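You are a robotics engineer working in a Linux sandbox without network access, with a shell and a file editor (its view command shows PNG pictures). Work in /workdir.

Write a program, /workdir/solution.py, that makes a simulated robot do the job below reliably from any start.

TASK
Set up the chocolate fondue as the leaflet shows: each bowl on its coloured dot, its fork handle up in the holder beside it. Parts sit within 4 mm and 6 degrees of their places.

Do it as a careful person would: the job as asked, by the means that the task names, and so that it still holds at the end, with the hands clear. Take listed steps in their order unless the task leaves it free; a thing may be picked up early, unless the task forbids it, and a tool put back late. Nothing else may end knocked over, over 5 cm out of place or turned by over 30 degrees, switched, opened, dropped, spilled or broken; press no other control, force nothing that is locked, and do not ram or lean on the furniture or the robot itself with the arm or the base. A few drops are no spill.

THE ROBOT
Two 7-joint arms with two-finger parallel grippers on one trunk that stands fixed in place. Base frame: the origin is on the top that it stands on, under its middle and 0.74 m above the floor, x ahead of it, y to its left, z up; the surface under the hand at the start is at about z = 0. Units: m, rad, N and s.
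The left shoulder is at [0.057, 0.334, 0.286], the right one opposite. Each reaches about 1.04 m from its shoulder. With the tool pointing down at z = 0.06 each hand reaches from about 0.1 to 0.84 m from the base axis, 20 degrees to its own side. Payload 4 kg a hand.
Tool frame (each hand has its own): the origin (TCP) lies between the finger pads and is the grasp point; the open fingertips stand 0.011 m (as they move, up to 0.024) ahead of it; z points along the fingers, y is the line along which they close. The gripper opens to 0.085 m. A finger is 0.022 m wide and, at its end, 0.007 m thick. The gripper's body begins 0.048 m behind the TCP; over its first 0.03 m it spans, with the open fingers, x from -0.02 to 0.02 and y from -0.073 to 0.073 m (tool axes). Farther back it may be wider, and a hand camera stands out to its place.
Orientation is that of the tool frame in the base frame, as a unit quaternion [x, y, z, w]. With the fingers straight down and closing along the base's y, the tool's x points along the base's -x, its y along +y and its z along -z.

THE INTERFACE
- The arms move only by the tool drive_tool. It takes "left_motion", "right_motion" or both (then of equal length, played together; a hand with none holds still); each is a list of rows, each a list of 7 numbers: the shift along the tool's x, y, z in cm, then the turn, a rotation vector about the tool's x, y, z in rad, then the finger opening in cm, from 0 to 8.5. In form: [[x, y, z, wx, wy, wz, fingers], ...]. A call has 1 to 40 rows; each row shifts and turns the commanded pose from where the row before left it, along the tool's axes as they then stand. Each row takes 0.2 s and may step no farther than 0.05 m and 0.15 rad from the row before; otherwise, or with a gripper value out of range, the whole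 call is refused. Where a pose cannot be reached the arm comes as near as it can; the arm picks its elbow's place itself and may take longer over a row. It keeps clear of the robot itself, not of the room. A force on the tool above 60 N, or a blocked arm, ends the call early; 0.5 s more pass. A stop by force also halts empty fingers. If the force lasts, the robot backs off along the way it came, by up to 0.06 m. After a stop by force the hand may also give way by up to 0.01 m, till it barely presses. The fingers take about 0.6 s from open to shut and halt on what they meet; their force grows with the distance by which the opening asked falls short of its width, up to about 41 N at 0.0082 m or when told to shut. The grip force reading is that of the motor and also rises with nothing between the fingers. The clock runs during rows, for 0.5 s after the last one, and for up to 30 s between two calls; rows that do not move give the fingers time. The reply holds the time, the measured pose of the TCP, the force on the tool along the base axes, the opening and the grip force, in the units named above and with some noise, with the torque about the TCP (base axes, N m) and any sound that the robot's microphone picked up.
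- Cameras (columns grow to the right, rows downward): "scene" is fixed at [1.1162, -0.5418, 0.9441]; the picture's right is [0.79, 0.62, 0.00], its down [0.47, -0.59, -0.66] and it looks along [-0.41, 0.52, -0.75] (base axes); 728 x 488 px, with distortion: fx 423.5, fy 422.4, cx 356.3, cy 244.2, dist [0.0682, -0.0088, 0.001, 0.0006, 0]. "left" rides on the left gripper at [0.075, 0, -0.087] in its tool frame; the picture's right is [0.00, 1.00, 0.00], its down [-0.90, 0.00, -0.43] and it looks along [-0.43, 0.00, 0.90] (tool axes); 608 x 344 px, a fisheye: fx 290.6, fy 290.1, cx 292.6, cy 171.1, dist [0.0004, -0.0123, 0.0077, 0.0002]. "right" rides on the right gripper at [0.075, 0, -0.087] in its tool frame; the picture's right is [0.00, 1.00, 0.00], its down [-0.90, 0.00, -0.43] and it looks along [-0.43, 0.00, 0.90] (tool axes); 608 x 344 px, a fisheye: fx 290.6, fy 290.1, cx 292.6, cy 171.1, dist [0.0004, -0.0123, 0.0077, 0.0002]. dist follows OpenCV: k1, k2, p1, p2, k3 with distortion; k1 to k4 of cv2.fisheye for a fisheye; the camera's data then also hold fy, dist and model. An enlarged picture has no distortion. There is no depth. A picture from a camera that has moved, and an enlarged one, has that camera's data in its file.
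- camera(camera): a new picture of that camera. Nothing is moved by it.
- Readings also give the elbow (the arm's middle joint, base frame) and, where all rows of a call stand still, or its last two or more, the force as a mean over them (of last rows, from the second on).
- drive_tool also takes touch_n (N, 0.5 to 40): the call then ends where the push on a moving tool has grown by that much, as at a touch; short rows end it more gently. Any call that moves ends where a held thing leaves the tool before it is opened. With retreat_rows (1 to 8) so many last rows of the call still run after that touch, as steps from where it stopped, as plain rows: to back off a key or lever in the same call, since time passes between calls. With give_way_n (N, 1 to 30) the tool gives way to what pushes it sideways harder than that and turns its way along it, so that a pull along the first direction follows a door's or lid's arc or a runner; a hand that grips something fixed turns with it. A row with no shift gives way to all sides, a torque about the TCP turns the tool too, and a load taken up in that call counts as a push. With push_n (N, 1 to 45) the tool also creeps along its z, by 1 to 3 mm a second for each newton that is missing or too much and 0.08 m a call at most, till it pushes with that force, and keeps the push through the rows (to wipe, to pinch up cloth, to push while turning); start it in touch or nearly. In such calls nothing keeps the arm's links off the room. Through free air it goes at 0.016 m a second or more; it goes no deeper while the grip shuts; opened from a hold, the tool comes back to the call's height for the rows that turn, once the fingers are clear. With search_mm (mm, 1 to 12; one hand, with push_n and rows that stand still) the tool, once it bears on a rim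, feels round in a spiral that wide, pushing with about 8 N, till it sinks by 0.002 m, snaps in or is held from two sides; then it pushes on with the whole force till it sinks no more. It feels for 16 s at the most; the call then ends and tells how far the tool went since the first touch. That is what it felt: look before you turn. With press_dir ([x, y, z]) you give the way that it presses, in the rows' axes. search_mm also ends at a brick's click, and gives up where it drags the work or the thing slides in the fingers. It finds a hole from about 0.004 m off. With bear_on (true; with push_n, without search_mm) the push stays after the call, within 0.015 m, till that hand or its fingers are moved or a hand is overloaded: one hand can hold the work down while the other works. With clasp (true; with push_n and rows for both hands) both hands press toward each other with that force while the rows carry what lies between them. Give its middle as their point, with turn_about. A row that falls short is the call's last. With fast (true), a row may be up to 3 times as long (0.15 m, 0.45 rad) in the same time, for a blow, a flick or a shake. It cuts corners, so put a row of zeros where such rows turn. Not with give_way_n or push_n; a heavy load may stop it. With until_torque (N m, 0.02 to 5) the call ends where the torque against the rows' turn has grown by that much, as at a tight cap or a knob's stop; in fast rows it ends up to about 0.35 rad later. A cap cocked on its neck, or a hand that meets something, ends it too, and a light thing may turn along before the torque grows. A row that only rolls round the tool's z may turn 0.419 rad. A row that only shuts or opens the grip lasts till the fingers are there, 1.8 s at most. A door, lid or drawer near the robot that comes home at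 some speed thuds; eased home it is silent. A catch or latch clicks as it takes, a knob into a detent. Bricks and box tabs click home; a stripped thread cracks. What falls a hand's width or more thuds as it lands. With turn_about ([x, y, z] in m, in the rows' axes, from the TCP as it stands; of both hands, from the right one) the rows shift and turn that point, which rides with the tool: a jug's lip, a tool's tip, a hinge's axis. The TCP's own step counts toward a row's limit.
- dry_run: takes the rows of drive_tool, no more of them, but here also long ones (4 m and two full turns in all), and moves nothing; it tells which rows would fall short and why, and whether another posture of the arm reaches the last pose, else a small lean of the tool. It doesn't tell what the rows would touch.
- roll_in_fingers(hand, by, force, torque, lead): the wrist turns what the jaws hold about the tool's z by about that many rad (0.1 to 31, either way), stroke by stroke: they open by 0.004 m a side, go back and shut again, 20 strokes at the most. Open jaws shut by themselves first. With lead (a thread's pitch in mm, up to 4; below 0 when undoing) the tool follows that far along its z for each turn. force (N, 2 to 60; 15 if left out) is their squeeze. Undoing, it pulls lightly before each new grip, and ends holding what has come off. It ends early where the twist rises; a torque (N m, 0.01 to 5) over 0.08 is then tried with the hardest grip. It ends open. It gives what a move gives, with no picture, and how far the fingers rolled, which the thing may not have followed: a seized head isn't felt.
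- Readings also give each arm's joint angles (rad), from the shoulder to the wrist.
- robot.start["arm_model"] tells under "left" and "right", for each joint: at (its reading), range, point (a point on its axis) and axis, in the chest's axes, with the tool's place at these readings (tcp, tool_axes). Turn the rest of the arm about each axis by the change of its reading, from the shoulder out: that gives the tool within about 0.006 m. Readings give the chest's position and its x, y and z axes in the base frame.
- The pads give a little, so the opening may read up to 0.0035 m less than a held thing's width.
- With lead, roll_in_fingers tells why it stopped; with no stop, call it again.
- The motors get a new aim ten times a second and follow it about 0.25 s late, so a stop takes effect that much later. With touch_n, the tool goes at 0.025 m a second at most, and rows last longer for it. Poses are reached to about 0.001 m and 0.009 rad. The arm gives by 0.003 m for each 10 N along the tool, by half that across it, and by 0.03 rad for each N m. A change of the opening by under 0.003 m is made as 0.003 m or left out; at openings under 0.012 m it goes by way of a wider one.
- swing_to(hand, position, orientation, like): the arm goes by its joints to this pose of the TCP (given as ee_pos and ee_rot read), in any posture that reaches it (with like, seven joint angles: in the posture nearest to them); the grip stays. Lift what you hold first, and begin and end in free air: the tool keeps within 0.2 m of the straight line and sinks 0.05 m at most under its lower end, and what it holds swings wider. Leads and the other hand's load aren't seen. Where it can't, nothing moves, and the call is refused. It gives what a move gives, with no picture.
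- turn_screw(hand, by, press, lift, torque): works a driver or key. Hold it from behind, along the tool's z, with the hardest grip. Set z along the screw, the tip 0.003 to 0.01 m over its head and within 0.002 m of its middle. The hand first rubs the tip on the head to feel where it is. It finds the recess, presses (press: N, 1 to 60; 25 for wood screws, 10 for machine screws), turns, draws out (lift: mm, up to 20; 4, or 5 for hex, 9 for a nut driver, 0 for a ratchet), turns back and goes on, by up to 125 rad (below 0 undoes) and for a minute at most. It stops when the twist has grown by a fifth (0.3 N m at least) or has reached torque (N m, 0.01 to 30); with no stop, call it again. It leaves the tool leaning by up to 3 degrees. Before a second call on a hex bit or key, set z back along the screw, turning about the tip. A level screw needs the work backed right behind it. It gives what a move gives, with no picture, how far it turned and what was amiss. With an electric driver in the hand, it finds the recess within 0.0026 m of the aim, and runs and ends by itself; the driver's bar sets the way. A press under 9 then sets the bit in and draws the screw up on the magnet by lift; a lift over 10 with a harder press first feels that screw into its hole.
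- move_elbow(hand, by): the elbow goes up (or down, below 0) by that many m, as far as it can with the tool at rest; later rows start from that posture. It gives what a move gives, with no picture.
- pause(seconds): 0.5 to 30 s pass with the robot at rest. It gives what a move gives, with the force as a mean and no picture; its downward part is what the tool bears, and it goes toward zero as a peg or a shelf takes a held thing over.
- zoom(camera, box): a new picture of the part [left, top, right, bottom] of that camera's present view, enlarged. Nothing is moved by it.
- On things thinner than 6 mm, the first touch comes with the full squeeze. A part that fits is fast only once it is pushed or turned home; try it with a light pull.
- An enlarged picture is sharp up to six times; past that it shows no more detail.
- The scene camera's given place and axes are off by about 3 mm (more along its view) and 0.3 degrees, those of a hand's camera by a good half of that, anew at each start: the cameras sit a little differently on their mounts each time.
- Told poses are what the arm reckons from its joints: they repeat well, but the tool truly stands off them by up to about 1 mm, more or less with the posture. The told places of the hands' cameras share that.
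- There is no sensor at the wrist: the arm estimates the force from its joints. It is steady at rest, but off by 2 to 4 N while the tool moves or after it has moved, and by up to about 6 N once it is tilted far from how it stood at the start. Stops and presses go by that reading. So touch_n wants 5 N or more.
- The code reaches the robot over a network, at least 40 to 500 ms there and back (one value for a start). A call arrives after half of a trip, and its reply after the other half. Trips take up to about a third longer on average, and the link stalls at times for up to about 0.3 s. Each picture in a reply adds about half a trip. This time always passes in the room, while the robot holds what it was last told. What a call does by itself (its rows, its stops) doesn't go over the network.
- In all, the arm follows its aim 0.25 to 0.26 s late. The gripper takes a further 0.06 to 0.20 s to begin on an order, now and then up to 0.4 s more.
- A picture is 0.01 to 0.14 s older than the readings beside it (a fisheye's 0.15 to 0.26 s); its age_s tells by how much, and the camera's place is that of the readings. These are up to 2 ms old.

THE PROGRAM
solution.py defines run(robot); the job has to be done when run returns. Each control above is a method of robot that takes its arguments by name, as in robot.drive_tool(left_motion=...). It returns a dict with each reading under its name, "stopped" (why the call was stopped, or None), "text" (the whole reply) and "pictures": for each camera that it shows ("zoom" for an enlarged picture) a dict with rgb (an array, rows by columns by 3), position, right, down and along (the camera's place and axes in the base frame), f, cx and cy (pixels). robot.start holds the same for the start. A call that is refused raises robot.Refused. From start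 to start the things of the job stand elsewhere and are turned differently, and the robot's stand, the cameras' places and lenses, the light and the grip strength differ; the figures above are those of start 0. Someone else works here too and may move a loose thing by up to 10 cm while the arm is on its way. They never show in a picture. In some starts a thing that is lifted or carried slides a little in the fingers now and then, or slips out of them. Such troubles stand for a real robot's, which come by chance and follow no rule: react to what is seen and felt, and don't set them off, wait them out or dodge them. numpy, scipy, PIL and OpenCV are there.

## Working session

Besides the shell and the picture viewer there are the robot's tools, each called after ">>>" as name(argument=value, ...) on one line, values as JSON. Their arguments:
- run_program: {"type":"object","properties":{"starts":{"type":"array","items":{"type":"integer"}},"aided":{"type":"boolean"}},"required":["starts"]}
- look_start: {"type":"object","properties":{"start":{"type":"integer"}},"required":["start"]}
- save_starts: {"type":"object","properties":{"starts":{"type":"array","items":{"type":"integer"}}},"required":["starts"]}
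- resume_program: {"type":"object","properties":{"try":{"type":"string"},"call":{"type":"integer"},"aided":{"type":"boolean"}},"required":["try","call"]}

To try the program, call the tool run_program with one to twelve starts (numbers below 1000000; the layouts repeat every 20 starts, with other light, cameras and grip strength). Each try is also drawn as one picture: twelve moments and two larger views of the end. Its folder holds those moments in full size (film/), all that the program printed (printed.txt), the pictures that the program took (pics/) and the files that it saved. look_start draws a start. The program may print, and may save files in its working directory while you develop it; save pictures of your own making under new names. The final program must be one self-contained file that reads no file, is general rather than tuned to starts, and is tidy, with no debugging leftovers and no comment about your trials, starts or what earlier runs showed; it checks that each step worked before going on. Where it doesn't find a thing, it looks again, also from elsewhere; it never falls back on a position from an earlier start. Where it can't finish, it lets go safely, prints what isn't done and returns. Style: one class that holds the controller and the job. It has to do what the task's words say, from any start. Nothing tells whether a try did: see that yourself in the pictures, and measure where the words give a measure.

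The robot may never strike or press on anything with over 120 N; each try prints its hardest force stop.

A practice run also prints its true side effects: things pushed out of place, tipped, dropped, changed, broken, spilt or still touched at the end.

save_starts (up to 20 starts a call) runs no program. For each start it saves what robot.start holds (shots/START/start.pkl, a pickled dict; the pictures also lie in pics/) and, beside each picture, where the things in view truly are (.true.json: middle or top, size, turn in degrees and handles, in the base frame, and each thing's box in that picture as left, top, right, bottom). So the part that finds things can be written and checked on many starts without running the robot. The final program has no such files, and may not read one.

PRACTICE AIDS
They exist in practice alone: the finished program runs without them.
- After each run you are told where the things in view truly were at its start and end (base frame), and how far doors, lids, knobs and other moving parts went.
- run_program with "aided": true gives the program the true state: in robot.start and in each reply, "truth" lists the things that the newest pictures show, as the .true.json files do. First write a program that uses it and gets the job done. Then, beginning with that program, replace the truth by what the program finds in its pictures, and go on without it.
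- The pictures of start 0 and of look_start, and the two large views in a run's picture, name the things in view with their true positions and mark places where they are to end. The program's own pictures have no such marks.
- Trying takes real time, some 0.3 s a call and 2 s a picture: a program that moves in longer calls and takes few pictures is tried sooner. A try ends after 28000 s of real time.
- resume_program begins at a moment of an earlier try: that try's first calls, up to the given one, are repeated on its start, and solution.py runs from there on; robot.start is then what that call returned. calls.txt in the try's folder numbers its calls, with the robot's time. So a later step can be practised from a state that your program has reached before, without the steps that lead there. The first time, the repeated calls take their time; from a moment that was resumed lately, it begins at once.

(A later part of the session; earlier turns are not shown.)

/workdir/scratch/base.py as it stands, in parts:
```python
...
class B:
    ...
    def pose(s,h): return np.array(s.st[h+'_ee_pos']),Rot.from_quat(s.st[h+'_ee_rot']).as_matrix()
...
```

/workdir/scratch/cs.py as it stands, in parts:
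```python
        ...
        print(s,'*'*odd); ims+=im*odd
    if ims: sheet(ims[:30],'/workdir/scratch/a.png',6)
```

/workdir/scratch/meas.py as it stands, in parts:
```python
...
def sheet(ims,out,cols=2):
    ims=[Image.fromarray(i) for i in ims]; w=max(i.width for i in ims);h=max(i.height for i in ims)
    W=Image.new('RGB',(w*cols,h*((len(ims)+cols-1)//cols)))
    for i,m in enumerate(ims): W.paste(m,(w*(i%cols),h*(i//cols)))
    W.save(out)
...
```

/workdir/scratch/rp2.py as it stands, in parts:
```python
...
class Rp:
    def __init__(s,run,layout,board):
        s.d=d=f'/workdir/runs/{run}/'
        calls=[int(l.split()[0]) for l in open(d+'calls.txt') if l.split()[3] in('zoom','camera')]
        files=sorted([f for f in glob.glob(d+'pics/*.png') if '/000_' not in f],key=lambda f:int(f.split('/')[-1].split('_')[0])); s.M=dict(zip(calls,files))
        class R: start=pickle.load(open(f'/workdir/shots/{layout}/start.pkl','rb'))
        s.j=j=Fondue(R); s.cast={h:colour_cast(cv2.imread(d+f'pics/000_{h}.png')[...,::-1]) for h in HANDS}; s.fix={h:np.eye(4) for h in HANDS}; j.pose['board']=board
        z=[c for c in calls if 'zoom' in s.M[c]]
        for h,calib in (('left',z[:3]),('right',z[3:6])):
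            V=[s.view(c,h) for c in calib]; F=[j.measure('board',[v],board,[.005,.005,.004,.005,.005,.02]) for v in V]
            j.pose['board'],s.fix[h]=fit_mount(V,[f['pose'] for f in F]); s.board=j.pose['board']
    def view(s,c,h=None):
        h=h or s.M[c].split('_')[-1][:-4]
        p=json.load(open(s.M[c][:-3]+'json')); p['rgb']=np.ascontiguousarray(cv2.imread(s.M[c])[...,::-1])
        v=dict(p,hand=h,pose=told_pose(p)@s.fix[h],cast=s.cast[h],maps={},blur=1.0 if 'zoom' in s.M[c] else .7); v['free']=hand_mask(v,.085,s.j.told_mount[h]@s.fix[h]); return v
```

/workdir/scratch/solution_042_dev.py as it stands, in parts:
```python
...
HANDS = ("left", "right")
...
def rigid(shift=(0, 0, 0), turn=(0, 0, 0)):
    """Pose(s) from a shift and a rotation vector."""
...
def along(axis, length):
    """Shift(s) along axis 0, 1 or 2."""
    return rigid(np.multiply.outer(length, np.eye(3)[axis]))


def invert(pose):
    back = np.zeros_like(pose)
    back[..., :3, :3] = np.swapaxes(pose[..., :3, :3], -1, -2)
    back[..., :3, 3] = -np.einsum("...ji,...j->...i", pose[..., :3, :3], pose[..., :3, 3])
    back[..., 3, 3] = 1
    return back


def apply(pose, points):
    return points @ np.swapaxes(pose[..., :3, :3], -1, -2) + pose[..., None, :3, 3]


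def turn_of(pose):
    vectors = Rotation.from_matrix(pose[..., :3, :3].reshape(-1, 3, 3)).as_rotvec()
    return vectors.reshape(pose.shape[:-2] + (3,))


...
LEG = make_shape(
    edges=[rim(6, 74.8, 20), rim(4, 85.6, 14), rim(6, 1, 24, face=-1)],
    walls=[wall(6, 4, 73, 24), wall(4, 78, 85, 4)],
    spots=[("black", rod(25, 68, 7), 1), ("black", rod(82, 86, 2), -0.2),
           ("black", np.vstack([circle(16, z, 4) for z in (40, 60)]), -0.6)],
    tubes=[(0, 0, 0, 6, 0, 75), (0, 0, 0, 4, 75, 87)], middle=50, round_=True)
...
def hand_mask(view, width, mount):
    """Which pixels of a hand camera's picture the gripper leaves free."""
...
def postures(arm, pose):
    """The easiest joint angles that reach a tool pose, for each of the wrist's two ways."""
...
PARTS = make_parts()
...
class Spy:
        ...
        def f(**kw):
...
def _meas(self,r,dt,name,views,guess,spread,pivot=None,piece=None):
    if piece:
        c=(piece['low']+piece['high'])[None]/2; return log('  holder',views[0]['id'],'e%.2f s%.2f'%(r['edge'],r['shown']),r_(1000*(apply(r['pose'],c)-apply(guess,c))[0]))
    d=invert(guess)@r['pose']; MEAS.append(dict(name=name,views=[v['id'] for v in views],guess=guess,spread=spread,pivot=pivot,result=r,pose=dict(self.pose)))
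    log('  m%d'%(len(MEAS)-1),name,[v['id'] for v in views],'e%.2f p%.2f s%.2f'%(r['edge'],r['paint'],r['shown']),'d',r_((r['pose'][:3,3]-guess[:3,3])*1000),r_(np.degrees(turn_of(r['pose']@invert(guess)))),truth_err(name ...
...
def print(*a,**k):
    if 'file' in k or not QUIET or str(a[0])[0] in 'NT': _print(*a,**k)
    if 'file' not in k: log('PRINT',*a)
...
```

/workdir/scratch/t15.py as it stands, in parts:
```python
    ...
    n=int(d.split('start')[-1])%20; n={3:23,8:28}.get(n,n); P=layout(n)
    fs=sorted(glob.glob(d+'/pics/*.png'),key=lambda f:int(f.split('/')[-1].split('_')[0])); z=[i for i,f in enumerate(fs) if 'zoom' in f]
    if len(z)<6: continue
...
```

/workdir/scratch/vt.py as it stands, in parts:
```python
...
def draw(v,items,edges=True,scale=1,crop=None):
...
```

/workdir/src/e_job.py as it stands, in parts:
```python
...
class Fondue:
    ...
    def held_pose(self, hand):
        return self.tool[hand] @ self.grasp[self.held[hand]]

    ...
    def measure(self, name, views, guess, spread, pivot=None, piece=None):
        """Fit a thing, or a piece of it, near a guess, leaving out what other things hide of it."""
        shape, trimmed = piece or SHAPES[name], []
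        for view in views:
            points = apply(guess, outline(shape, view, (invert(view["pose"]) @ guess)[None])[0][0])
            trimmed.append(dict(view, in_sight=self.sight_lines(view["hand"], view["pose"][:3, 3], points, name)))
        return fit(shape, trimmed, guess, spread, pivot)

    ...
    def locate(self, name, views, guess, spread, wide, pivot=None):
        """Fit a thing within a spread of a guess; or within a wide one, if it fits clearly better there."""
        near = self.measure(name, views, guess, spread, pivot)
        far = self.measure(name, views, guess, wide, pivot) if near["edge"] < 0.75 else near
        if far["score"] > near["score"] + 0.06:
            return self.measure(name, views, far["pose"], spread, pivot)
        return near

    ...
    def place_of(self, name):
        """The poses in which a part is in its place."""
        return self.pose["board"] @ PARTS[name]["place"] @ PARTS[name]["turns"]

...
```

```bash
cd /workdir/scratch; cat > pics.py <<'E'
"""pics.py RUN cols call..."""
import sys,glob,cv2,numpy as np
d=f'/workdir/runs/{sys.argv[1]}/'; cols=int(sys.argv[2])
calls=[int(l.split()[0]) for l in open(d+'calls.txt') if l.split()[3] in('zoom','camera')]
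files=sorted([f for f in glob.glob(d+'pics/*.png') if '/000_' not in f],key=lambda f:int(f.split('/')[-1].split('_')[0])); M=dict(zip(calls,files))
ims=[]
for c in sys.argv[3:]:
    im=cv2.imread(M[int(c)]); w=1280//cols; im=cv2.resize(im,(w,int(w*344/608)),interpolation=cv2.INTER_AREA); cv2.putText(im,c,(4,16),0,.55,(0,255,255),2); ims.append(im)
ims+=[0*ims[0]]*(-len(ims)%cols)
cv2.imwrite('/workdir/scratch/a.png',np.vstack([np.hstack(ims[i:i+cols]) for i in range(0,len(ims),cols)]))
E
python3 pics.py 043_start615 3 105 113 116 118 125 127 134 143 146 148 154 157 159 161 164
```

```text
(no output)
```

View /workdir/scratch/a.png

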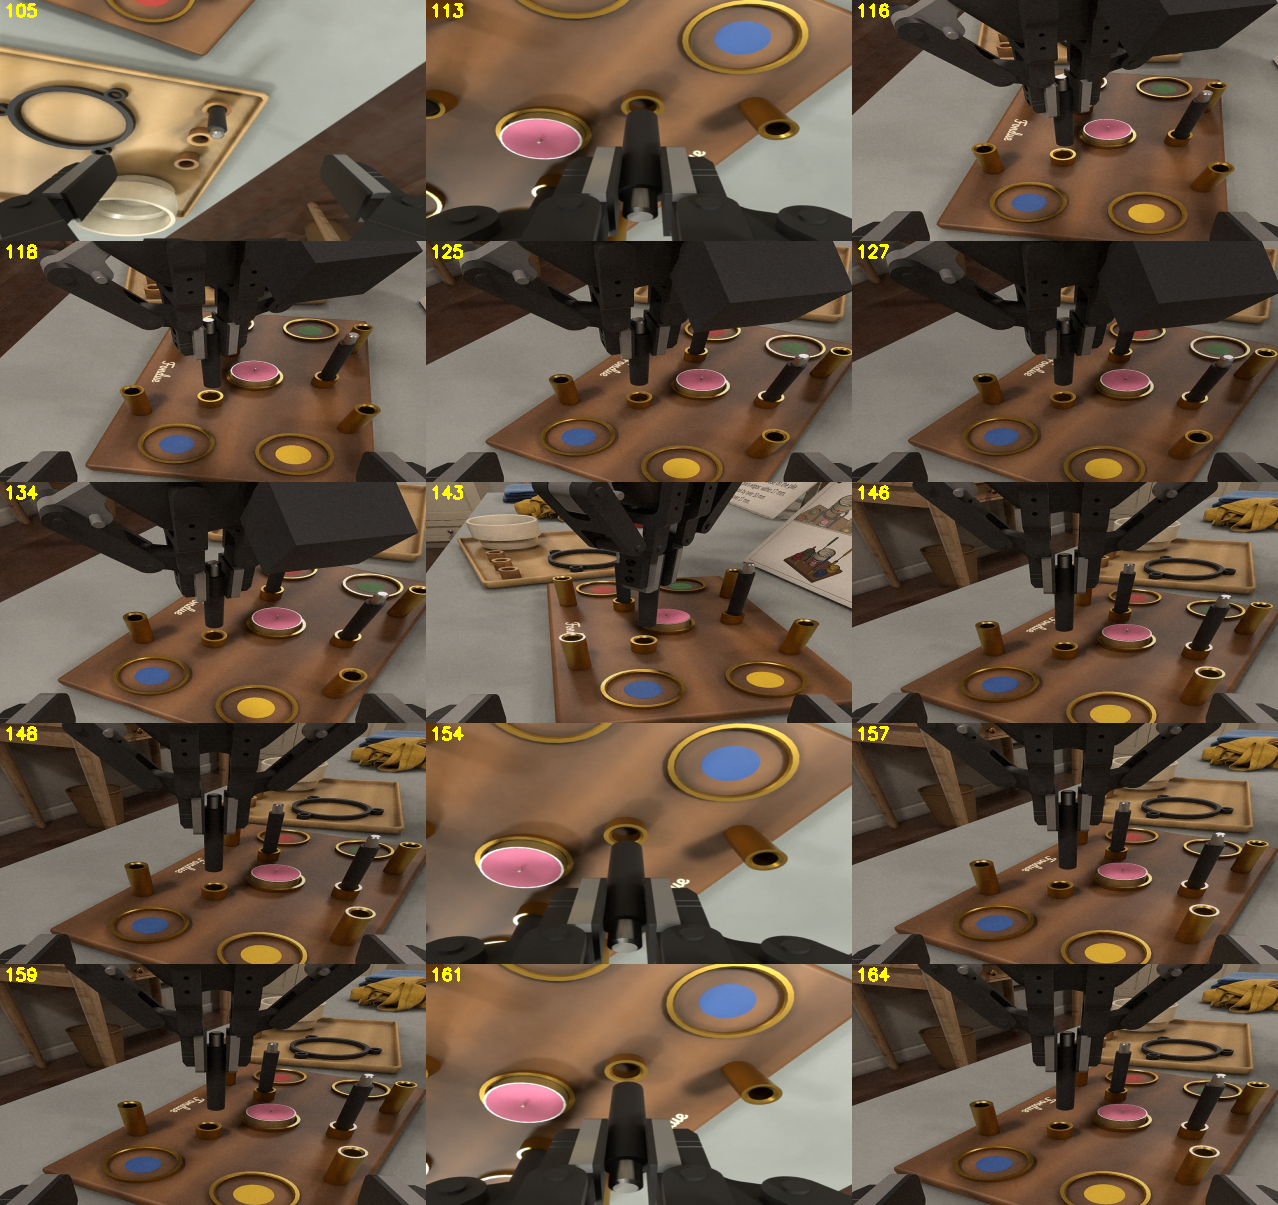

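```bash
cd /workdir/scratch; cat > t19.py <<'E'
from rp2 import *
r=Rp('043_start615',615,rigid([.58,-.01,0])); j=r.j; name='leg 3'
for h in HANDS: j.mount[h]=j.told_mount[h]@r.fix[h]
for n in list(PARTS)[:3]: j.pose[n]=j.place_of(n)[0]; j.done.add(n)
B0=j.pose['board']; j.width['right']=.0115; j.held['right']=name; ims=[]
def own(c):
    v=r.view(c,'right'); v['free']=hand_mask(v,.0115,j.mount['right']); j.tool['right']=v['pose']@invert(j.mount['right'])
    j.angles['right']=postures(j.arm['right'],j.tool['right'])[0]; return v
own(113); print(np.round(j.tool['right'],3))
G=PARTS[name]['grips'][:4]; g=G[np.argmin(abs(G[:,2,0]-j.tool['right'][2,0]))]; j.grasp[name]=invert(g)
def rep(t,f):
    d=invert(j.tool['right'])@f['pose']@g; P=invert(j.place_of(name)[0])@f['pose']
    print(t,'e%.2f s%.2f'%(f['edge'],f['shown']),'in tool',np.round(d[:3,3]*1000,1),np.round(np.degrees(turn_of(d)),1),'foot vs socket',np.round(P[:3,3]*1000,1),'lean',np.round(np.degrees(P[:2,2]),1))
for o,outs in ((113,(116,118)),(154,(157,159)),(161,(164,166))):
    for mode in ('own','out','both','lined'):
        j.pose['board']=B0; V=[own(o)]; V=V if mode=='own' else [r.view(c,'left') for c in outs]+(V if mode!='out' else [])
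        j.tool['left']=r.view(outs[1],'left')['pose']@invert(j.mount['left']); j.angles['left']=np.array([-.59,.41,.28,1.4,-.11,1.35,-2.27])
        spread=np.array([0.002, 0.0007, 0.002, .012, 0.03, .012] if mode=='own' else [0.003, 0.002, 0.002, 0.03, 0.04, 0.015])
        f=j.measure('board',V,B0,np.array([0.002, 0.002, 0.001, 0.002, 0.002, 0.008])); j.pose['board']=f['pose']
        if mode=='lined':
            for v in V:
                f=j.measure('board',[v],j.pose['board'],[0.001, 0.001, 0, 0.012, 0.012, 0],v['pose']); c=j.place_of(name)[0,None,:3,3]
                print('   ',round(f['edge'],2),np.round(1000*(apply(f['pose']@invert(j.pose['board']),c)-c),1)); v['pose']=j.pose['board']@invert(f['pose'])@v['pose']
        wide=np.maximum(2*spread,[0.01,0,0.012,0,0.15,0]); f=j.locate(name,V,j.held_pose('right'),spread,wide,j.tool['right']@along(2,.015)); rep(f'{o} {mode}',f)
        if mode=='lined': ims+=[draw(v,[(LEG,f['pose'])],True,1.5,(v['rgb'].shape[1]//2-105,40,v['rgb'].shape[1]//2+105,v['rgb'].shape[0])) for v in V[1:]]
sheet(ims,'a.png',6)
E
python3 t19.py
```

```text
[[-0.5    0.866 -0.001  0.607]
 [ 0.866  0.5    0.003  0.038]
 [ 0.003  0.001 -1.     0.135]
 [ 0.     0.     0.     1.   ]]
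113 own e0.75 s0.66 in tool [-0.   0.2  1.4] [ 0.1  2.5 -0. ] foot vs socket [-1.9  3.  43. ] lean [ 1.3 -2.2]
113 out e0.71 s0.75 in tool [-0.8  3.3  0.6] [ 0.5  2.3 -0. ] foot vs socket [-2.4  3.7 43.3] lean [ 1.7 -1.9]
113 both e0.54 s0.75 in tool [-0.7  3.4  0.5] [ 0.6  2.3 -0. ] foot vs socket [-2.4  3.8 43.5] lean [ 1.7 -1.9]
    0.86 [[ 0.1 -0.2  0.1]]
    0.85 [[-0.   0.1 -0.1]]
    0.8 [[-3.3  0.3 -0.7]]
113 lined e0.68 s0.75 in tool [-2.7  2.6  2.1] [ 0.2  3.1 -0. ] foot vs socket [-2.2  2.8 41.8] lean [ 1.8 -2.7]
154 own e0.78 s0.66 in tool [-0.2  0.2  1.4] [ 0.  3. -0.] foot vs socket [ 0.6 -0.3 36.1] lean [ 0.1 -0.8]
154 out e0.69 s0.84 in tool [-9.4 -0.8 -1.8] [ 0.   7.1 -0. ] foot vs socket [-2.7 -5.7 40.3] lean [ 2.3 -4.2]
154 both e0.56 s0.84 in tool [-4.5 -0.7 -4.4] [0.1 5.1 0. ] foot vs socket [-4.  -3.5 42.5] lean [ 1.3 -2.5]
    0.79 [[-0.   0.1 -0.1]]
    0.78 [[0.1 0.  0. ]]
    0.78 [[-4.3 -1.8 -0.3]]
154 lined e0.57 s0.84 in tool [-7.5 -0.7 -3.1] [ 0.1  6.5 -0. ] foot vs socket [-3.4 -4.7 41.4] lean [ 2.  -3.7]
161 own e0.80 s0.67 in tool [-0.2  0.2  1.4] [-0.   3.1  0. ] foot vs socket [ 1.5 -1.1 42.7] lean [-0.2 -0.6]
161 out e0.67 s0.76 in tool [1.1 0.4 1. ] [-0.3  2.8  0. ] foot vs socket [-3.1 -1.6 43.7] lean [-0.6 -0.4]
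161 both e0.68 s0.76 in tool [0.  0.3 1.2] [-0.3  3.4  0. ] foot vs socket [-3.1 -1.8 43.5] lean [-0.3 -1. ]
    0.79 [[-0.1 -0.  -0. ]]
    0.8 [[ 0.1  0.1 -0. ]]
    0.78 [[-4.6 -1.9 -0.3]]
161 lined e0.52 s0.76 in tool [-0.   0.8  1.2] [ 0.1  3.6 -0. ] foot vs socket [-3.1 -1.8 43.6] lean [ 0.2 -0.9]
```

View /workdir/scratch/a.png

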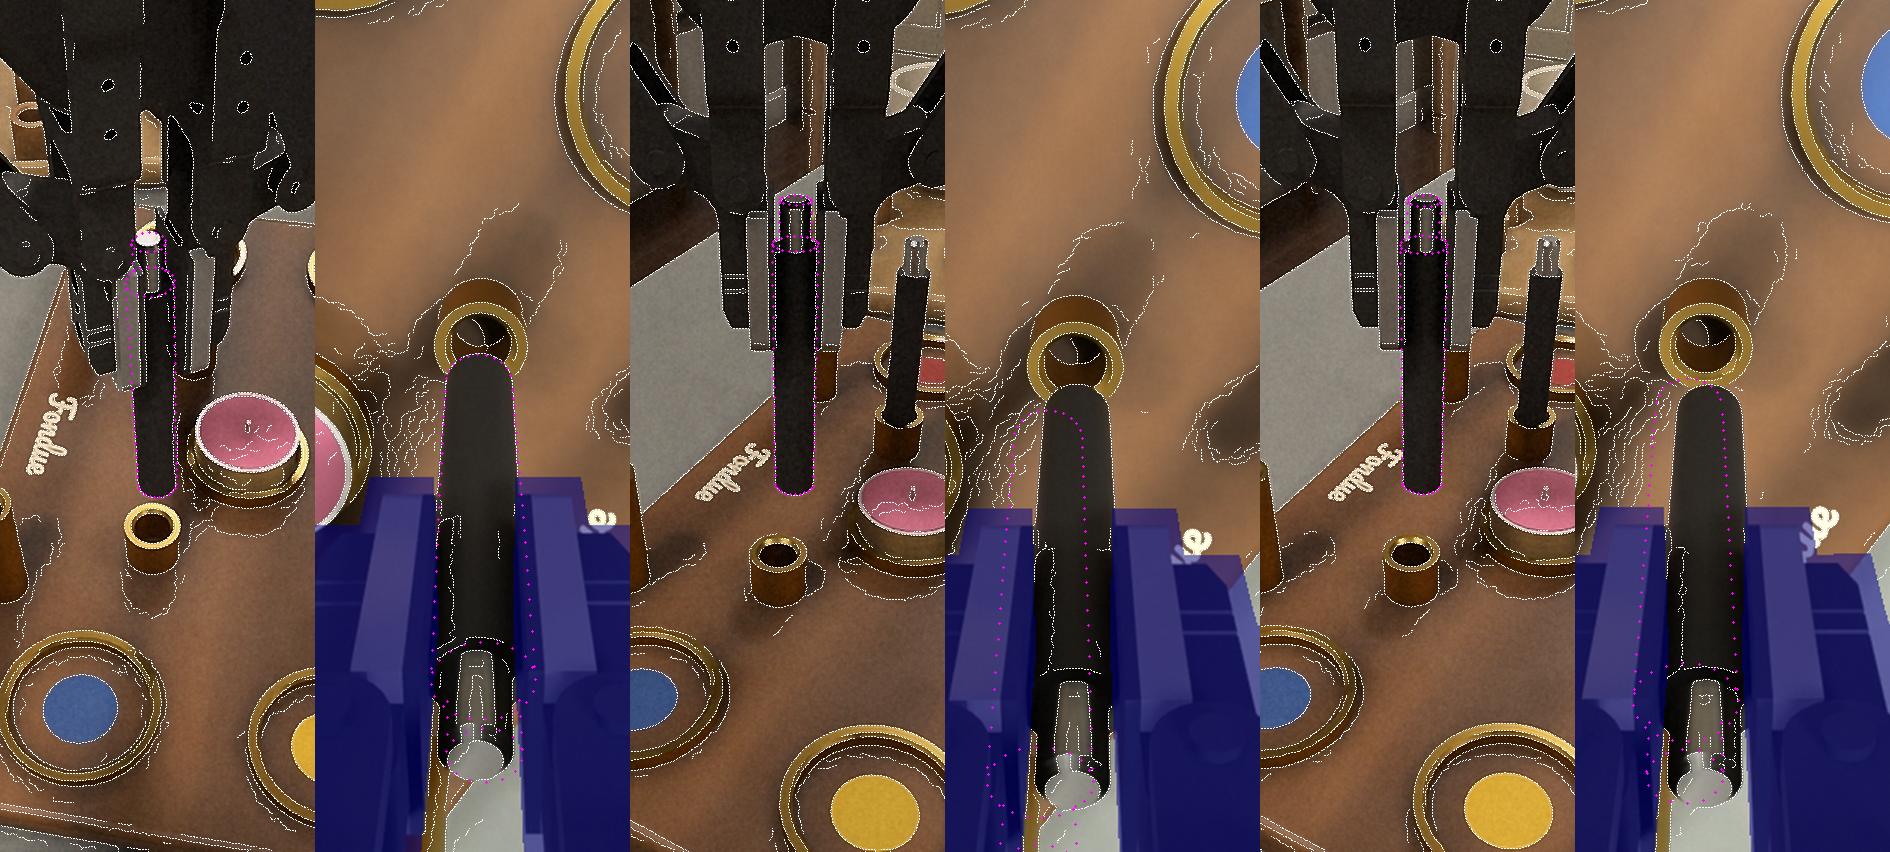

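```bash
cd /workdir/scratch; cat k4n.txt; cat > t20.py <<'E'
from rp2 import *
r=Rp('043_start615',615,rigid([.58,-.01,0])); j=r.j; B0=j.pose['board']
for h in HANDS: print(h,np.round(r.fix[h][:3,3]*1000,2),np.round(np.degrees(turn_of(r.fix[h])),2))
print(np.round(B0[:3,3]*1000,1),np.round(np.degrees(turn_of(B0)),2)); z=[c for c in r.M if 'zoom' in r.M[c]]
j.solids=lambda *a:[]
c0=j.place_of('leg 3')[0,None,:3,3]
for c,h in [(c,'left') for c in z[:3]]+[(c,'right') for c in z[3:6]]+[(c,'right') for c in (44,53,55,65,74,76,92,101,103,113)]+[(c,'left') for c in (116,118,125,127,134,143,146,148)]+[(154,'right'),(157,'left'),(161,'right')]:
    v=r.view(c,h); f=j.measure('board',[v],B0,[.004,.004,.003,.005,.005,.01]); print(c,h,'e%.2f s%.2f'%(f['edge'],f['shown']),np.round(1000*(apply(f['pose']@invert(B0),c0)-c0)[0],1),np.round(np.degrees(turn_of(f['pose']@invert(B0))),2))
E
python3 t20.py
```

```text
multiprocessing.pool.RemoteTraceback: 
"""
Traceback (most recent call last):
  File "/workdir/scratch/kin4.py", line 18, in one
    with contextlib.redirect_stdout(out): k.work()
                                          ~~~~~~^^
  File "<string>", line 1794, in work
  File "<string>", line 1716, in attempt
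  File "/workdir/scratch/kin4.py", line 15, in g
    ready()
    ~~~~~^^
  File "<string>", line 1747, in get_ready
  File "<string>", line 1328, in calibrate
  File "<string>", line 1328, in <genexpr>
KeyError: 'rgb'
"""

The above exception was the direct cause of the following exception:

Traceback (most recent call last):
  File "/workdir/scratch/kin4.py", line 22, in <module>
    for r in Pool().imap(one,[int(a) for a in sys.argv[1:]] or [23,28]+[n for n in range(20) if n not in (3,8)]): print(r,flush=True)
             ~~~~~~~~~~~^^^^^^^^^^^^^^^^^^^^^^^^^^^^^^^^^^^^^^^^^^^^^^^^^^^^^^^^^^^^^^^^^^^^^^^^^^^^^^^^^^^^^^^^
KeyError: 'rgb'
multiprocessing.pool.RemoteTraceback: 
"""
Traceback (most recent call last):
  File "/workdir/scratch/kin4.py", line 18, in one
    with contextlib.redirect_stdout(out): k.work()
                                          ~~~~~~^^
  File "<string>", line 1794, in work
  File "<string>", line 1716, in attempt
  File "/workdir/scratch/kin4.py", line 15, in g
    ready()
    ~~~~~^^
  File "<string>", line 1747, in get_ready
  File "<string>", line 1328, in calibrate
  File "<string>", line 1328, in <genexpr>
KeyError: 'rgb'
"""

The above exception was the direct cause of the following exception:

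Traceback (most recent call last):
  File "/workdir/scratch/kin4.py", line 22, in <module>
    for r in Pool().imap(one,[int(a) for a in sys.argv[1:]] or [23,28]+[n for n in range(20) if n not in (3,8)]): print(r,flush=True)
             ~~~~~~~~~~~^^^^^^^^^^^^^^^^^^^^^^^^^^^^^^^^^^^^^^^^^^^^^^^^^^^^^^^^^^^^^^^^^^^^^^^^^^^^^^^^^^^^^^^^
KeyError: 'rgb'
multiprocessing.pool.RemoteTraceback: 
"""
Traceback (most recent call last):
  File "/workdir/scratch/kin4.py", line 18, in one
    with contextlib.redirect_stdout(out): k.work()
                                          ~~~~~~^^
  File "<string>", line 1794, in work
  File "<string>", line 1716, in attempt
  File "/workdir/scratch/kin4.py", line 15, in g
    ready()
    ~~~~~^^
  File "<string>", line 1747, in get_ready
  File "<string>", line 1328, in calibrate
  File "<string>", line 1328, in <genexpr>
KeyError: 'rgb'
"""

The above exception was the direct cause of the following exception:

Traceback (most recent call last):
  File "/workdir/scratch/kin4.py", line 22, in <module>
    for r in Pool().imap(one,[int(a) for a in sys.argv[1:]] or [23,28]+[n for n in range(20) if n not in (3,8)]): print(r,flush=True)
             ~~~~~~~~~~~^^^^^^^^^^^^^^^^^^^^^^^^^^^^^^^^^^^^^^^^^^^^^^^^^^^^^^^^^^^^^^^^^^^^^^^^^^^^^^^^^^^^^^^^
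KeyError: 'rgb'
multiprocessing.pool.RemoteTraceback: 
"""
Traceback (most recent call last):
  File "/workdir/scratch/kin4.py", line 18, in one
    with contextlib.redirect_stdout(out): k.work()
                                          ~~~~~~^^
  File "<string>", line 1794, in work
  File "<string>", line 1716, in attempt
  File "/workdir/scratch/kin4.py", line 15, in g
    ready()
    ~~~~~^^
  File "<string>", line 1747, in get_ready
  File "<string>", line 1328, in calibrate
  File "<string>", line 1328, in <genexpr>
KeyError: 'rgb'
"""

The above exception was the direct cause of the following exception:

Traceback (most recent call last):
  File "/workdir/scratch/kin4.py", line 22, in <module>
    for r in Pool().imap(one,[int(a) for a in sys.argv[1:]] or [23,28]+[n for n in range(20) if n not in (3,8)]): print(r,flush=True)
             ~~~~~~~~~~~^^^^^^^^^^^^^^^^^^^^^^^^^^^^^^^^^^^^^^^^^^^^^^^^^^^^^^^^^^^^^^^^^^^^^^^^^^^^^^^^^^^^^^^^
KeyError: 'rgb'
multiprocessing.pool.RemoteTraceback: 
"""
Traceback (most recent call last):
  File "/workdir/scratch/kin4.py", line 18, in one
    with contextlib.redirect_stdout(out): k.work()
                                          ~~~~~~^^
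  File "<string>", line 1794, in work
  File "<string>", line 1716, in attempt
  File "/workdir/scratch/kin4.py", line 15, in g
    ready()
    ~~~~~^^
  File "<string>", line 1747, in get_ready
  File "<string>", line 1328, in calibrate
  File "<string>", line 1328, in <genexpr>
KeyError: 'rgb'
"""

The above exception was the direct cause of the following exception:

Traceback (most recent call last):
  File "/workdir/scratch/kin4.py", line 22, in <module>
    for r in Pool().imap(one,[int(a) for a in sys.argv[1:]] or [23,28]+[n for n in range(20) if n not in (3,8)]): print(r,flush=True)
             ~~~~~~~~~~~^^^^^^^^^^^^^^^^^^^^^^^^^^^^^^^^^^^^^^^^^^^^^^^^^^^^^^^^^^^^^^^^^^^^^^^^^^^^^^^^^^^^^^^^
KeyError: 'rgb'
multiprocessing.pool.RemoteTraceback: 
"""
Traceback (most recent call last):
  File "/workdir/scratch/kin4.py", line 18, in one
    with contextlib.redirect_stdout(out): k.work()
                                          ~~~~~~^^
  File "<string>", line 1794, in work
  File "<string>", line 1716, in attempt
  File "/workdir/scratch/kin4.py", line 15, in g
    ready()
    ~~~~~^^
  File "<string>", line 1747, in get_ready
  File "<string>", line 1328, in calibrate
  File "<string>", line 1328, in <genexpr>
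KeyError: 'rgb'
"""

The above exception was the direct cause of the following exception:

Traceback (most recent call last):
  File "/workdir/scratch/kin4.py", line 22, in <module>
    for r in Pool().imap(one,[int(a) for a in sys.argv[1:]] or [23,28]+[n for n in range(20) if n not in (3,8)]): print(r,flush=True)
             ~~~~~~~~~~~^^^^^^^^^^^^^^^^^^^^^^^^^^^^^^^^^^^^^^^^^^^^^^^^^^^^^^^^^^^^^^^^^^^^^^^^^^^^^^^^^^^^^^^^
KeyError: 'rgb'
multiprocessing.pool.RemoteTraceback: 
"""
Traceback (most recent call last):
  File "/workdir/scratch/kin4.py", line 18, in one
    with contextlib.redirect_stdout(out): k.work()
                                          ~~~~~~^^
  File "<string>", line 1794, in work
  File "<string>", line 1716, in attempt
  File "/workdir/scratch/kin4.py", line 15, in g
    ready()
    ~~~~~^^
  File "<string>", line 1747, in get_ready
  File "<string>", line 1328, in calibrate
  File "<string>", line 1328, in <genexpr>
KeyError: 'rgb'
"""

The above exception was the direct cause of the following exception:

Traceback (most recent call last):
  File "/workdir/scratch/kin4.py", line 22, in <module>
    for r in Pool().imap(one,[int(a) for a in sys.argv[1:]] or [23,28]+[n for n in range(20) if n not in (3,8)]): print(r,flush=True)
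             ~~~~~~~~~~~^^^^^^^^^^^^^^^^^^^^^^^^^^^^^^^^^^^^^^^^^^^^^^^^^^^^^^^^^^^^^^^^^^^^^^^^^^^^^^^^^^^^^^^^
KeyError: 'rgb'
multiprocessing.pool.RemoteTraceback: 
"""
Traceback (most recent call last):
  File "/workdir/scratch/kin4.py", line 18, in one
    with contextlib.redirect_stdout(out): k.work()
                                          ~~~~~~^^
  File "<string>", line 1794, in work
  File "<string>", line 1716, in attempt
  File "/workdir/scratch/kin4.py", line 15, in g
    ready()
    ~~~~~^^
  File "<string>", line 1747, in get_ready
  File "<string>", line 1328, in calibrate
  File "<string>", line 1328, in <genexpr>
KeyError: 'rgb'
"""

The above exception was the direct cause of the following exception:

Traceback (most recent call last):
  File "/workdir/scratch/kin4.py", line 22, in <module>
    for r in Pool().imap(one,[int(a) for a in sys.argv[1:]] or [23,28]+[n for n in range(20) if n not in (3,8)]): print(r,flush=True)
             ~~~~~~~~~~~^^^^^^^^^^^^^^^^^^^^^^^^^^^^^^^^^^^^^^^^^^^^^^^^^^^^^^^^^^^^^^^^^^^^^^^^^^^^^^^^^^^^^^^^
KeyError: 'rgb'
multiprocessing.pool.RemoteTraceback: 
"""
Traceback (most recent call last):
  File "/workdir/scratch/kin4.py", line 18, in one
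    with contextlib.redirect_stdout(out): k.work()
                                          ~~~~~~^^
  File "<string>", line 1794, in work
  File "<string>", line 1716, in attempt
  File "/workdir/scratch/kin4.py", line 15, in g
    ready()
    ~~~~~^^
  File "<string>", line 1747, in get_ready
  File "<string>", line 1328, in calibrate
  File "<string>", line 1328, in <genexpr>
KeyError: 'rgb'
"""

The above exception was the direct cause of the following exception:

Traceback (most recent call last):
  File "/workdir/scratch/kin4.py", line 22, in <module>
    for r in Pool().imap(one,[int(a) for a in sys.argv[1:]] or [23,28]+[n for n in range(20) if n not in (3,8)]): print(r,flush=True)
             ~~~~~~~~~~~^^^^^^^^^^^^^^^^^^^^^^^^^^^^^^^^^^^^^^^^^^^^^^^^^^^^^^^^^^^^^^^^^^^^^^^^^^^^^^^^^^^^^^^^
KeyError: 'rgb'
multiprocessing.pool.RemoteTraceback: 
"""
Traceback (most recent call last):
  File "/workdir/scratch/kin4.py", line 18, in one
    with contextlib.redirect_stdout(out): k.work()
                                          ~~~~~~^^
  File "<string>", line 1794, in work
  File "<string>", line 1716, in attempt
  File "/workdir/scratch/kin4.py", line 15, in g
    ready()
    ~~~~~^^
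  File "<string>", line 1747, in get_ready
  File "<string>", line 1328, in calibrate
  File "<string>", line 1328, in <genexpr>
KeyError: 'rgb'
"""

The above exception was the direct cause of the following exception:

Traceback (most recent call last):
  File "/workdir/scratch/kin4.py", line 22, in <module>
    for r in Pool().imap(one,[int(a) for a in sys.argv[1:]] or [23,28]+[n for n in range(20) if n not in (3,8)]): print(r,flush=True)
             ~~~~~~~~~~~^^^^^^^^^^^^^^^^^^^^^^^^^^^^^^^^^^^^^^^^^^^^^^^^^^^^^^^^^^^^^^^^^^^^^^^^^^^^^^^^^^^^^^^^
KeyError: 'rgb'
multiprocessing.pool.RemoteTraceback: 
"""
Traceback (most recent call last):
  File "/workdir/scratch/kin4.py", line 18, in one
    with contextlib.redirect_stdout(out): k.work()
                                          ~~~~~~^^
  File "<string>", line 1794, in work
  File "<string>", line 1716, in attempt
  File "/workdir/scratch/kin4.py", line 15, in g
    ready()
    ~~~~~^^
  File "<string>", line 1747, in get_ready
  File "<string>", line 1328, in calibrate
  File "<string>", line 1328, in <genexpr>
KeyError: 'rgb'
"""

The above exception was the direct cause of the following exception:

Traceback (most recent call last):
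  File "/workdir/scratch/kin4.py", line 22, in <module>
    for r in Pool().imap(one,[int(a) for a in sys.argv[1:]] or [23,28]+[n for n in range(20) if n not in (3,8)]): print(r,flush=True)
             ~~~~~~~~~~~^^^^^^^^^^^^^^^^^^^^^^^^^^^^^^^^^^^^^^^^^^^^^^^^^^^^^^^^^^^^^^^^^^^^^^^^^^^^^^^^^^^^^^^^
KeyError: 'rgb'
multiprocessing.pool.RemoteTraceback: 
"""
Traceback (most recent call last):
  File "/workdir/scratch/kin4.py", line 18, in one
    with contextlib.redirect_stdout(out): k.work()
                                          ~~~~~~^^
  File "<string>", line 1794, in work
  File "<string>", line 1716, in attempt
  File "/workdir/scratch/kin4.py", line 15, in g
    ready()
    ~~~~~^^
  File "<string>", line 1747, in get_ready
  File "<string>", line 1328, in calibrate
  File "<string>", line 1328, in <genexpr>
KeyError: 'rgb'
"""

The above exception was the direct cause of the following exception:

Traceback (most recent call last):
  File "/workdir/scratch/kin4.py", line 22, in <module>
    for r in Pool().imap(one,[int(a) for a in sys.argv[1:]] or [23,28]+[n for n in range(20) if n not in (3,8)]): print(r,flush=True)
             ~~~~~~~~~~~^^^^^^^^^^^^^^^^^^^^^^^^^^^^^^^^^^^^^^^^^^^^^^^^^^^^^^^^^^^^^^^^^^^^^^^^^^^^^^^^^^^^^^^^
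KeyError: 'rgb'
multiprocessing.pool.RemoteTraceback: 
"""
Traceback (most recent call last):
  File "/workdir/scratch/kin4.py", line 18, in one
    with contextlib.redirect_stdout(out): k.work()
                                          ~~~~~~^^
  File "<string>", line 1794, in work
  File "<string>", line 1716, in attempt
  File "/workdir/scratch/kin4.py", line 15, in g
    ready()
    ~~~~~^^
  File "<string>", line 1747, in get_ready
  File "<string>", line 1328, in calibrate
  File "<string>", line 1328, in <genexpr>
KeyError: 'rgb'
"""

The above exception was the direct cause of the following exception:

Traceback (most recent call last):
  File "/workdir/scratch/kin4.py", line 22, in <module>
    for r in Pool().imap(one,[int(a) for a in sys.argv[1:]] or [23,28]+[n for n in range(20) if n not in (3,8)]): print(r,flush=True)
             ~~~~~~~~~~~^^^^^^^^^^^^^^^^^^^^^^^^^^^^^^^^^^^^^^^^^^^^^^^^^^^^^^^^^^^^^^^^^^^^^^^^^^^^^^^^^^^^^^^^
KeyError: 'rgb'
multiprocessing.pool.RemoteTraceback: 
"""
Traceback (most recent call last):
  File "/workdir/scratch/kin4.py", line 18, in one
    with contextlib.redirect_stdout(out): k.work()
                                          ~~~~~~^^
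  File "<string>", line 1794, in work
  File "<string>", line 1716, in attempt
  File "/workdir/scratch/kin4.py", line 15, in g
    ready()
    ~~~~~^^
  File "<string>", line 1747, in get_ready
  File "<string>", line 1328, in calibrate
  File "<string>", line 1328, in <genexpr>
KeyError: 'rgb'
"""

The above exception was the direct cause of the following exception:

Traceback (most recent call last):
  File "/workdir/scratch/kin4.py", line 22, in <module>
    for r in Pool().imap(one,[int(a) for a in sys.argv[1:]] or [23,28]+[n for n in range(20) if n not in (3,8)]): print(r,flush=True)
             ~~~~~~~~~~~^^^^^^^^^^^^^^^^^^^^^^^^^^^^^^^^^^^^^^^^^^^^^^^^^^^^^^^^^^^^^^^^^^^^^^^^^^^^^^^^^^^^^^^^
KeyError: 'rgb'
multiprocessing.pool.RemoteTraceback: 
"""
Traceback (most recent call last):
  File "/workdir/scratch/kin4.py", line 18, in one
    with contextlib.redirect_stdout(out): k.work()
                                          ~~~~~~^^
  File "<string>", line 1794, in work
  File "<string>", line 1716, in attempt
  File "/workdir/scratch/kin4.py", line 15, in g
    ready()
    ~~~~~^^
  File "<string>", line 1747, in get_ready
  File "<string>", line 1328, in calibrate
  File "<string>", line 1328, in <genexpr>
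KeyError: 'rgb'
"""

The above exception was the direct cause of the following exception:

Traceback (most recent call last):
  File "/workdir/scratch/kin4.py", line 22, in <module>
    for r in Pool().imap(one,[int(a) for a in sys.argv[1:]] or [23,28]+[n for n in range(20) if n not in (3,8)]): print(r,flush=True)
             ~~~~~~~~~~~^^^^^^^^^^^^^^^^^^^^^^^^^^^^^^^^^^^^^^^^^^^^^^^^^^^^^^^^^^^^^^^^^^^^^^^^^^^^^^^^^^^^^^^^
KeyError: 'rgb'
multiprocessing.pool.RemoteTraceback: 
"""
Traceback (most recent call last):
  File "/workdir/scratch/kin4.py", line 18, in one
    with contextlib.redirect_stdout(out): k.work()
                                          ~~~~~~^^
  File "<string>", line 1794, in work
  File "<string>", line 1716, in attempt
  File "/workdir/scratch/kin4.py", line 15, in g
    ready()
    ~~~~~^^
  File "<string>", line 1747, in get_ready
  File "<string>", line 1328, in calibrate
  File "<string>", line 1328, in <genexpr>
KeyError: 'rgb'
"""

The above exception was the direct cause of the following exception:

Traceback (most recent call last):
  File "/workdir/scratch/kin4.py", line 22, in <module>
    for r in Pool().imap(one,[int(a) for a in sys.argv[1:]] or [23,28]+[n for n in range(20) if n not in (3,8)]): print(r,flush=True)
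             ~~~~~~~~~~~^^^^^^^^^^^^^^^^^^^^^^^^^^^^^^^^^^^^^^^^^^^^^^^^^^^^^^^^^^^^^^^^^^^^^^^^^^^^^^^^^^^^^^^^
KeyError: 'rgb'
multiprocessing.pool.RemoteTraceback: 
"""
Traceback (most recent call last):
  File "/workdir/scratch/kin4.py", line 18, in one
    with contextlib.redirect_stdout(out): k.work()
                                          ~~~~~~^^
  File "<string>", line 1794, in work
  File "<string>", line 1716, in attempt
  File "/workdir/scratch/kin4.py", line 15, in g
    ready()
    ~~~~~^^
  File "<string>", line 1747, in get_ready
  File "<string>", line 1328, in calibrate
  File "<string>", line 1328, in <genexpr>
KeyError: 'rgb'
"""

The above exception was the direct cause of the following exception:

Traceback (most recent call last):
  File "/workdir/scratch/kin4.py", line 22, in <module>
    for r in Pool().imap(one,[int(a) for a in sys.argv[1:]] or [23,28]+[n for n in range(20) if n not in (3,8)]): print(r,flush=True)
             ~~~~~~~~~~~^^^^^^^^^^^^^^^^^^^^^^^^^^^^^^^^^^^^^^^^^^^^^^^^^^^^^^^^^^^^^^^^^^^^^^^^^^^^^^^^^^^^^^^^
KeyError: 'rgb'
multiprocessing.pool.RemoteTraceback: 
"""
Traceback (most recent call last):
  File "/workdir/scratch/kin4.py", line 18, in one
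    with contextlib.redirect_stdout(out): k.work()
                                          ~~~~~~^^
  File "<string>", line 1794, in work
  File "<string>", line 1716, in attempt
  File "/workdir/scratch/kin4.py", line 15, in g
    ready()
    ~~~~~^^
  File "<string>", line 1747, in get_ready
  File "<string>", line 1328, in calibrate
  File "<string>", line 1328, in <genexpr>
KeyError: 'rgb'
"""

The above exception was the direct cause of the following exception:

Traceback (most recent call last):
  File "/workdir/scratch/kin4.py", line 22, in <module>
    for r in Pool().imap(one,[int(a) for a in sys.argv[1:]] or [23,28]+[n for n in range(20) if n not in (3,8)]): print(r,flush=True)
             ~~~~~~~~~~~^^^^^^^^^^^^^^^^^^^^^^^^^^^^^^^^^^^^^^^^^^^^^^^^^^^^^^^^^^^^^^^^^^^^^^^^^^^^^^^^^^^^^^^^
KeyError: 'rgb'
multiprocessing.pool.RemoteTraceback: 
"""
Traceback (most recent call last):
  File "/workdir/scratch/kin4.py", line 18, in one
    with contextlib.redirect_stdout(out): k.work()
                                          ~~~~~~^^
  File "<string>", line 1794, in work
  File "<string>", line 1716, in attempt
  File "/workdir/scratch/kin4.py", line 15, in g
    ready()
    ~~~~~^^
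  File "<string>", line 1747, in get_ready
  File "<string>", line 1328, in calibrate
  File "<string>", line 1328, in <genexpr>
KeyError: 'rgb'
"""

The above exception was the direct cause of the following exception:

Traceback (most recent call last):
  File "/workdir/scratch/kin4.py", line 22, in <module>
    for r in Pool().imap(one,[int(a) for a in sys.argv[1:]] or [23,28]+[n for n in range(20) if n not in (3,8)]): print(r,flush=True)
             ~~~~~~~~~~~^^^^^^^^^^^^^^^^^^^^^^^^^^^^^^^^^^^^^^^^^^^^^^^^^^^^^^^^^^^^^^^^^^^^^^^^^^^^^^^^^^^^^^^^
KeyError: 'rgb'
multiprocessing.pool.RemoteTraceback: 
"""
Traceback (most recent call last):
  File "/workdir/scratch/kin4.py", line 18, in one
    with contextlib.redirect_stdout(out): k.work()
                                          ~~~~~~^^
  File "<string>", line 1794, in work
  File "<string>", line 1716, in attempt
  File "/workdir/scratch/kin4.py", line 15, in g
    ready()
    ~~~~~^^
  File "<string>", line 1747, in get_ready
  File "<string>", line 1328, in calibrate
  File "<string>", line 1328, in <genexpr>
KeyError: 'rgb'
"""

The above exception was the direct cause of the following exception:

Traceback (most recent call last):
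  File "/workdir/scratch/kin4.py", line 22, in <module>
    for r in Pool().imap(one,[int(a) for a in sys.argv[1:]] or [23,28]+[n for n in range(20) if n not in (3,8)]): print(r,flush=True)
             ~~~~~~~~~~~^^^^^^^^^^^^^^^^^^^^^^^^^^^^^^^^^^^^^^^^^^^^^^^^^^^^^^^^^^^^^^^^^^^^^^^^^^^^^^^^^^^^^^^^
KeyError: 'rgb'
left [-1.02 -2.   -2.69] [-0.06 -0.08 -0.03]
right [ 1.03  1.02 -1.5 ] [-0.28  0.23  0.09]
[ 5.796e+02 -9.800e+00 -1.000e-01] [ 0.03 -0.    0.13]
15 left e0.93 s0.89 [ 0.6 -0.8 -0.1] [-0.19  0.03 -0.06]
17 left e0.91 s0.99 [ 0.7 -0.8 -0. ] [-0.06  0.01 -0.03]
19 left e0.91 s0.92 [ 0.5 -0.6 -0.2] [-0.12  0.    0.06]
26 right e0.94 s0.89 [ 0.1 -0.1  0. ] [ 0.04 -0.03 -0.05]
28 right e0.93 s0.99 [-0.1  0.2 -0.3] [-0.05  0.    0.06]
30 right e0.92 s0.87 [-0.1 -0.  -0.1] [0.   0.05 0.03]
44 right e0.75 s0.67 [0.1 0.1 0.2] [-0.02  0.09  0.  ]
53 right e0.91 s0.72 [ 0.   0.2 -0. ] [-0.04  0.03 -0.02]
55 right e0.85 s0.68 [-0.1  0.1 -0.2] [-0.04  0.02  0.01]
65 right e0.51 s0.53 [-0.   0.5 -0.2] [-0.   -0.02 -0.01]
74 right e0.88 s0.77 [-0.   0.3  0.2] [ 0.02  0.   -0.02]
76 right e0.87 s0.65 [-0.2  0.1 -0.5] [-0.06  0.02  0.06]
92 right e0.60 s0.51 [0.1 0.3 0.3] [-0.05 -0.   -0.02]
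101 right e0.84 s0.62 [-0.1  0.5 -0.2] [-0.05  0.01 -0.01]
103 right e0.80 s0.58 [-0.2  0.2 -0.4] [-0.06  0.    0.03]
113 right e0.62 s0.51 [ 0.3  0.1 -0.1] [ 0.01  0.   -0.01]
116 left e0.67 s0.99 [ 3.6 -0.4  0.4] [-0.04 -0.08  0.21]
118 left e0.66 s0.98 [ 3.5 -0.   0.3] [-0.06 -0.05  0.22]
125 left e0.70 s0.96 [4.9 0.8 0.9] [ 0.03 -0.16  0.15]
127 left e0.70 s0.97 [4.6 0.7 0.9] [ 0.03 -0.17  0.16]
134 left e0.68 s0.94 [4.9 0.6 1. ] [ 0.03 -0.16  0.18]
143 left e0.72 s0.98 [ 3.  -1.1  0.5] [-0.01 -0.12  0.19]
146 left e0.67 s0.95 [ 4.8  2.  -0.7] [ 0.16 -0.09  0.35]
148 left e0.67 s0.96 [ 4.5  1.7 -0.4] [ 0.13 -0.12  0.25]
154 right e0.64 s0.48 [ 0.2  0.3 -0.1] [-0.02  0.01 -0.05]
157 left e0.67 s0.96 [ 4.6  1.9 -0.6] [ 0.14 -0.13  0.23]
161 right e0.64 s0.49 [0.  0.2 0.3] [-0.    0.   -0.06]
```

```bash
cd /workdir; ls; wc -l src/*; diff -rq src scratch/src_042; diff solution.py scratch/solution_043.py && echo same
```

```text
__pycache__
build.py
log.txt
pics
runs
scratch
shots
solution.py
src
src_024
src_026
src_027b
src_028a
src_030
src_031
src_033
src_035
src_036
src_037
src_040
start0
  262 src/a_shapes.py
  287 src/b_vision.py
  221 src/c_body.py
   99 src/d_parts.py
  938 src/e_job.py
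 1807 total
Files src/b_vision.py and scratch/src_042/b_vision.py differ
Files src/e_job.py and scratch/src_042/e_job.py differ
same
```

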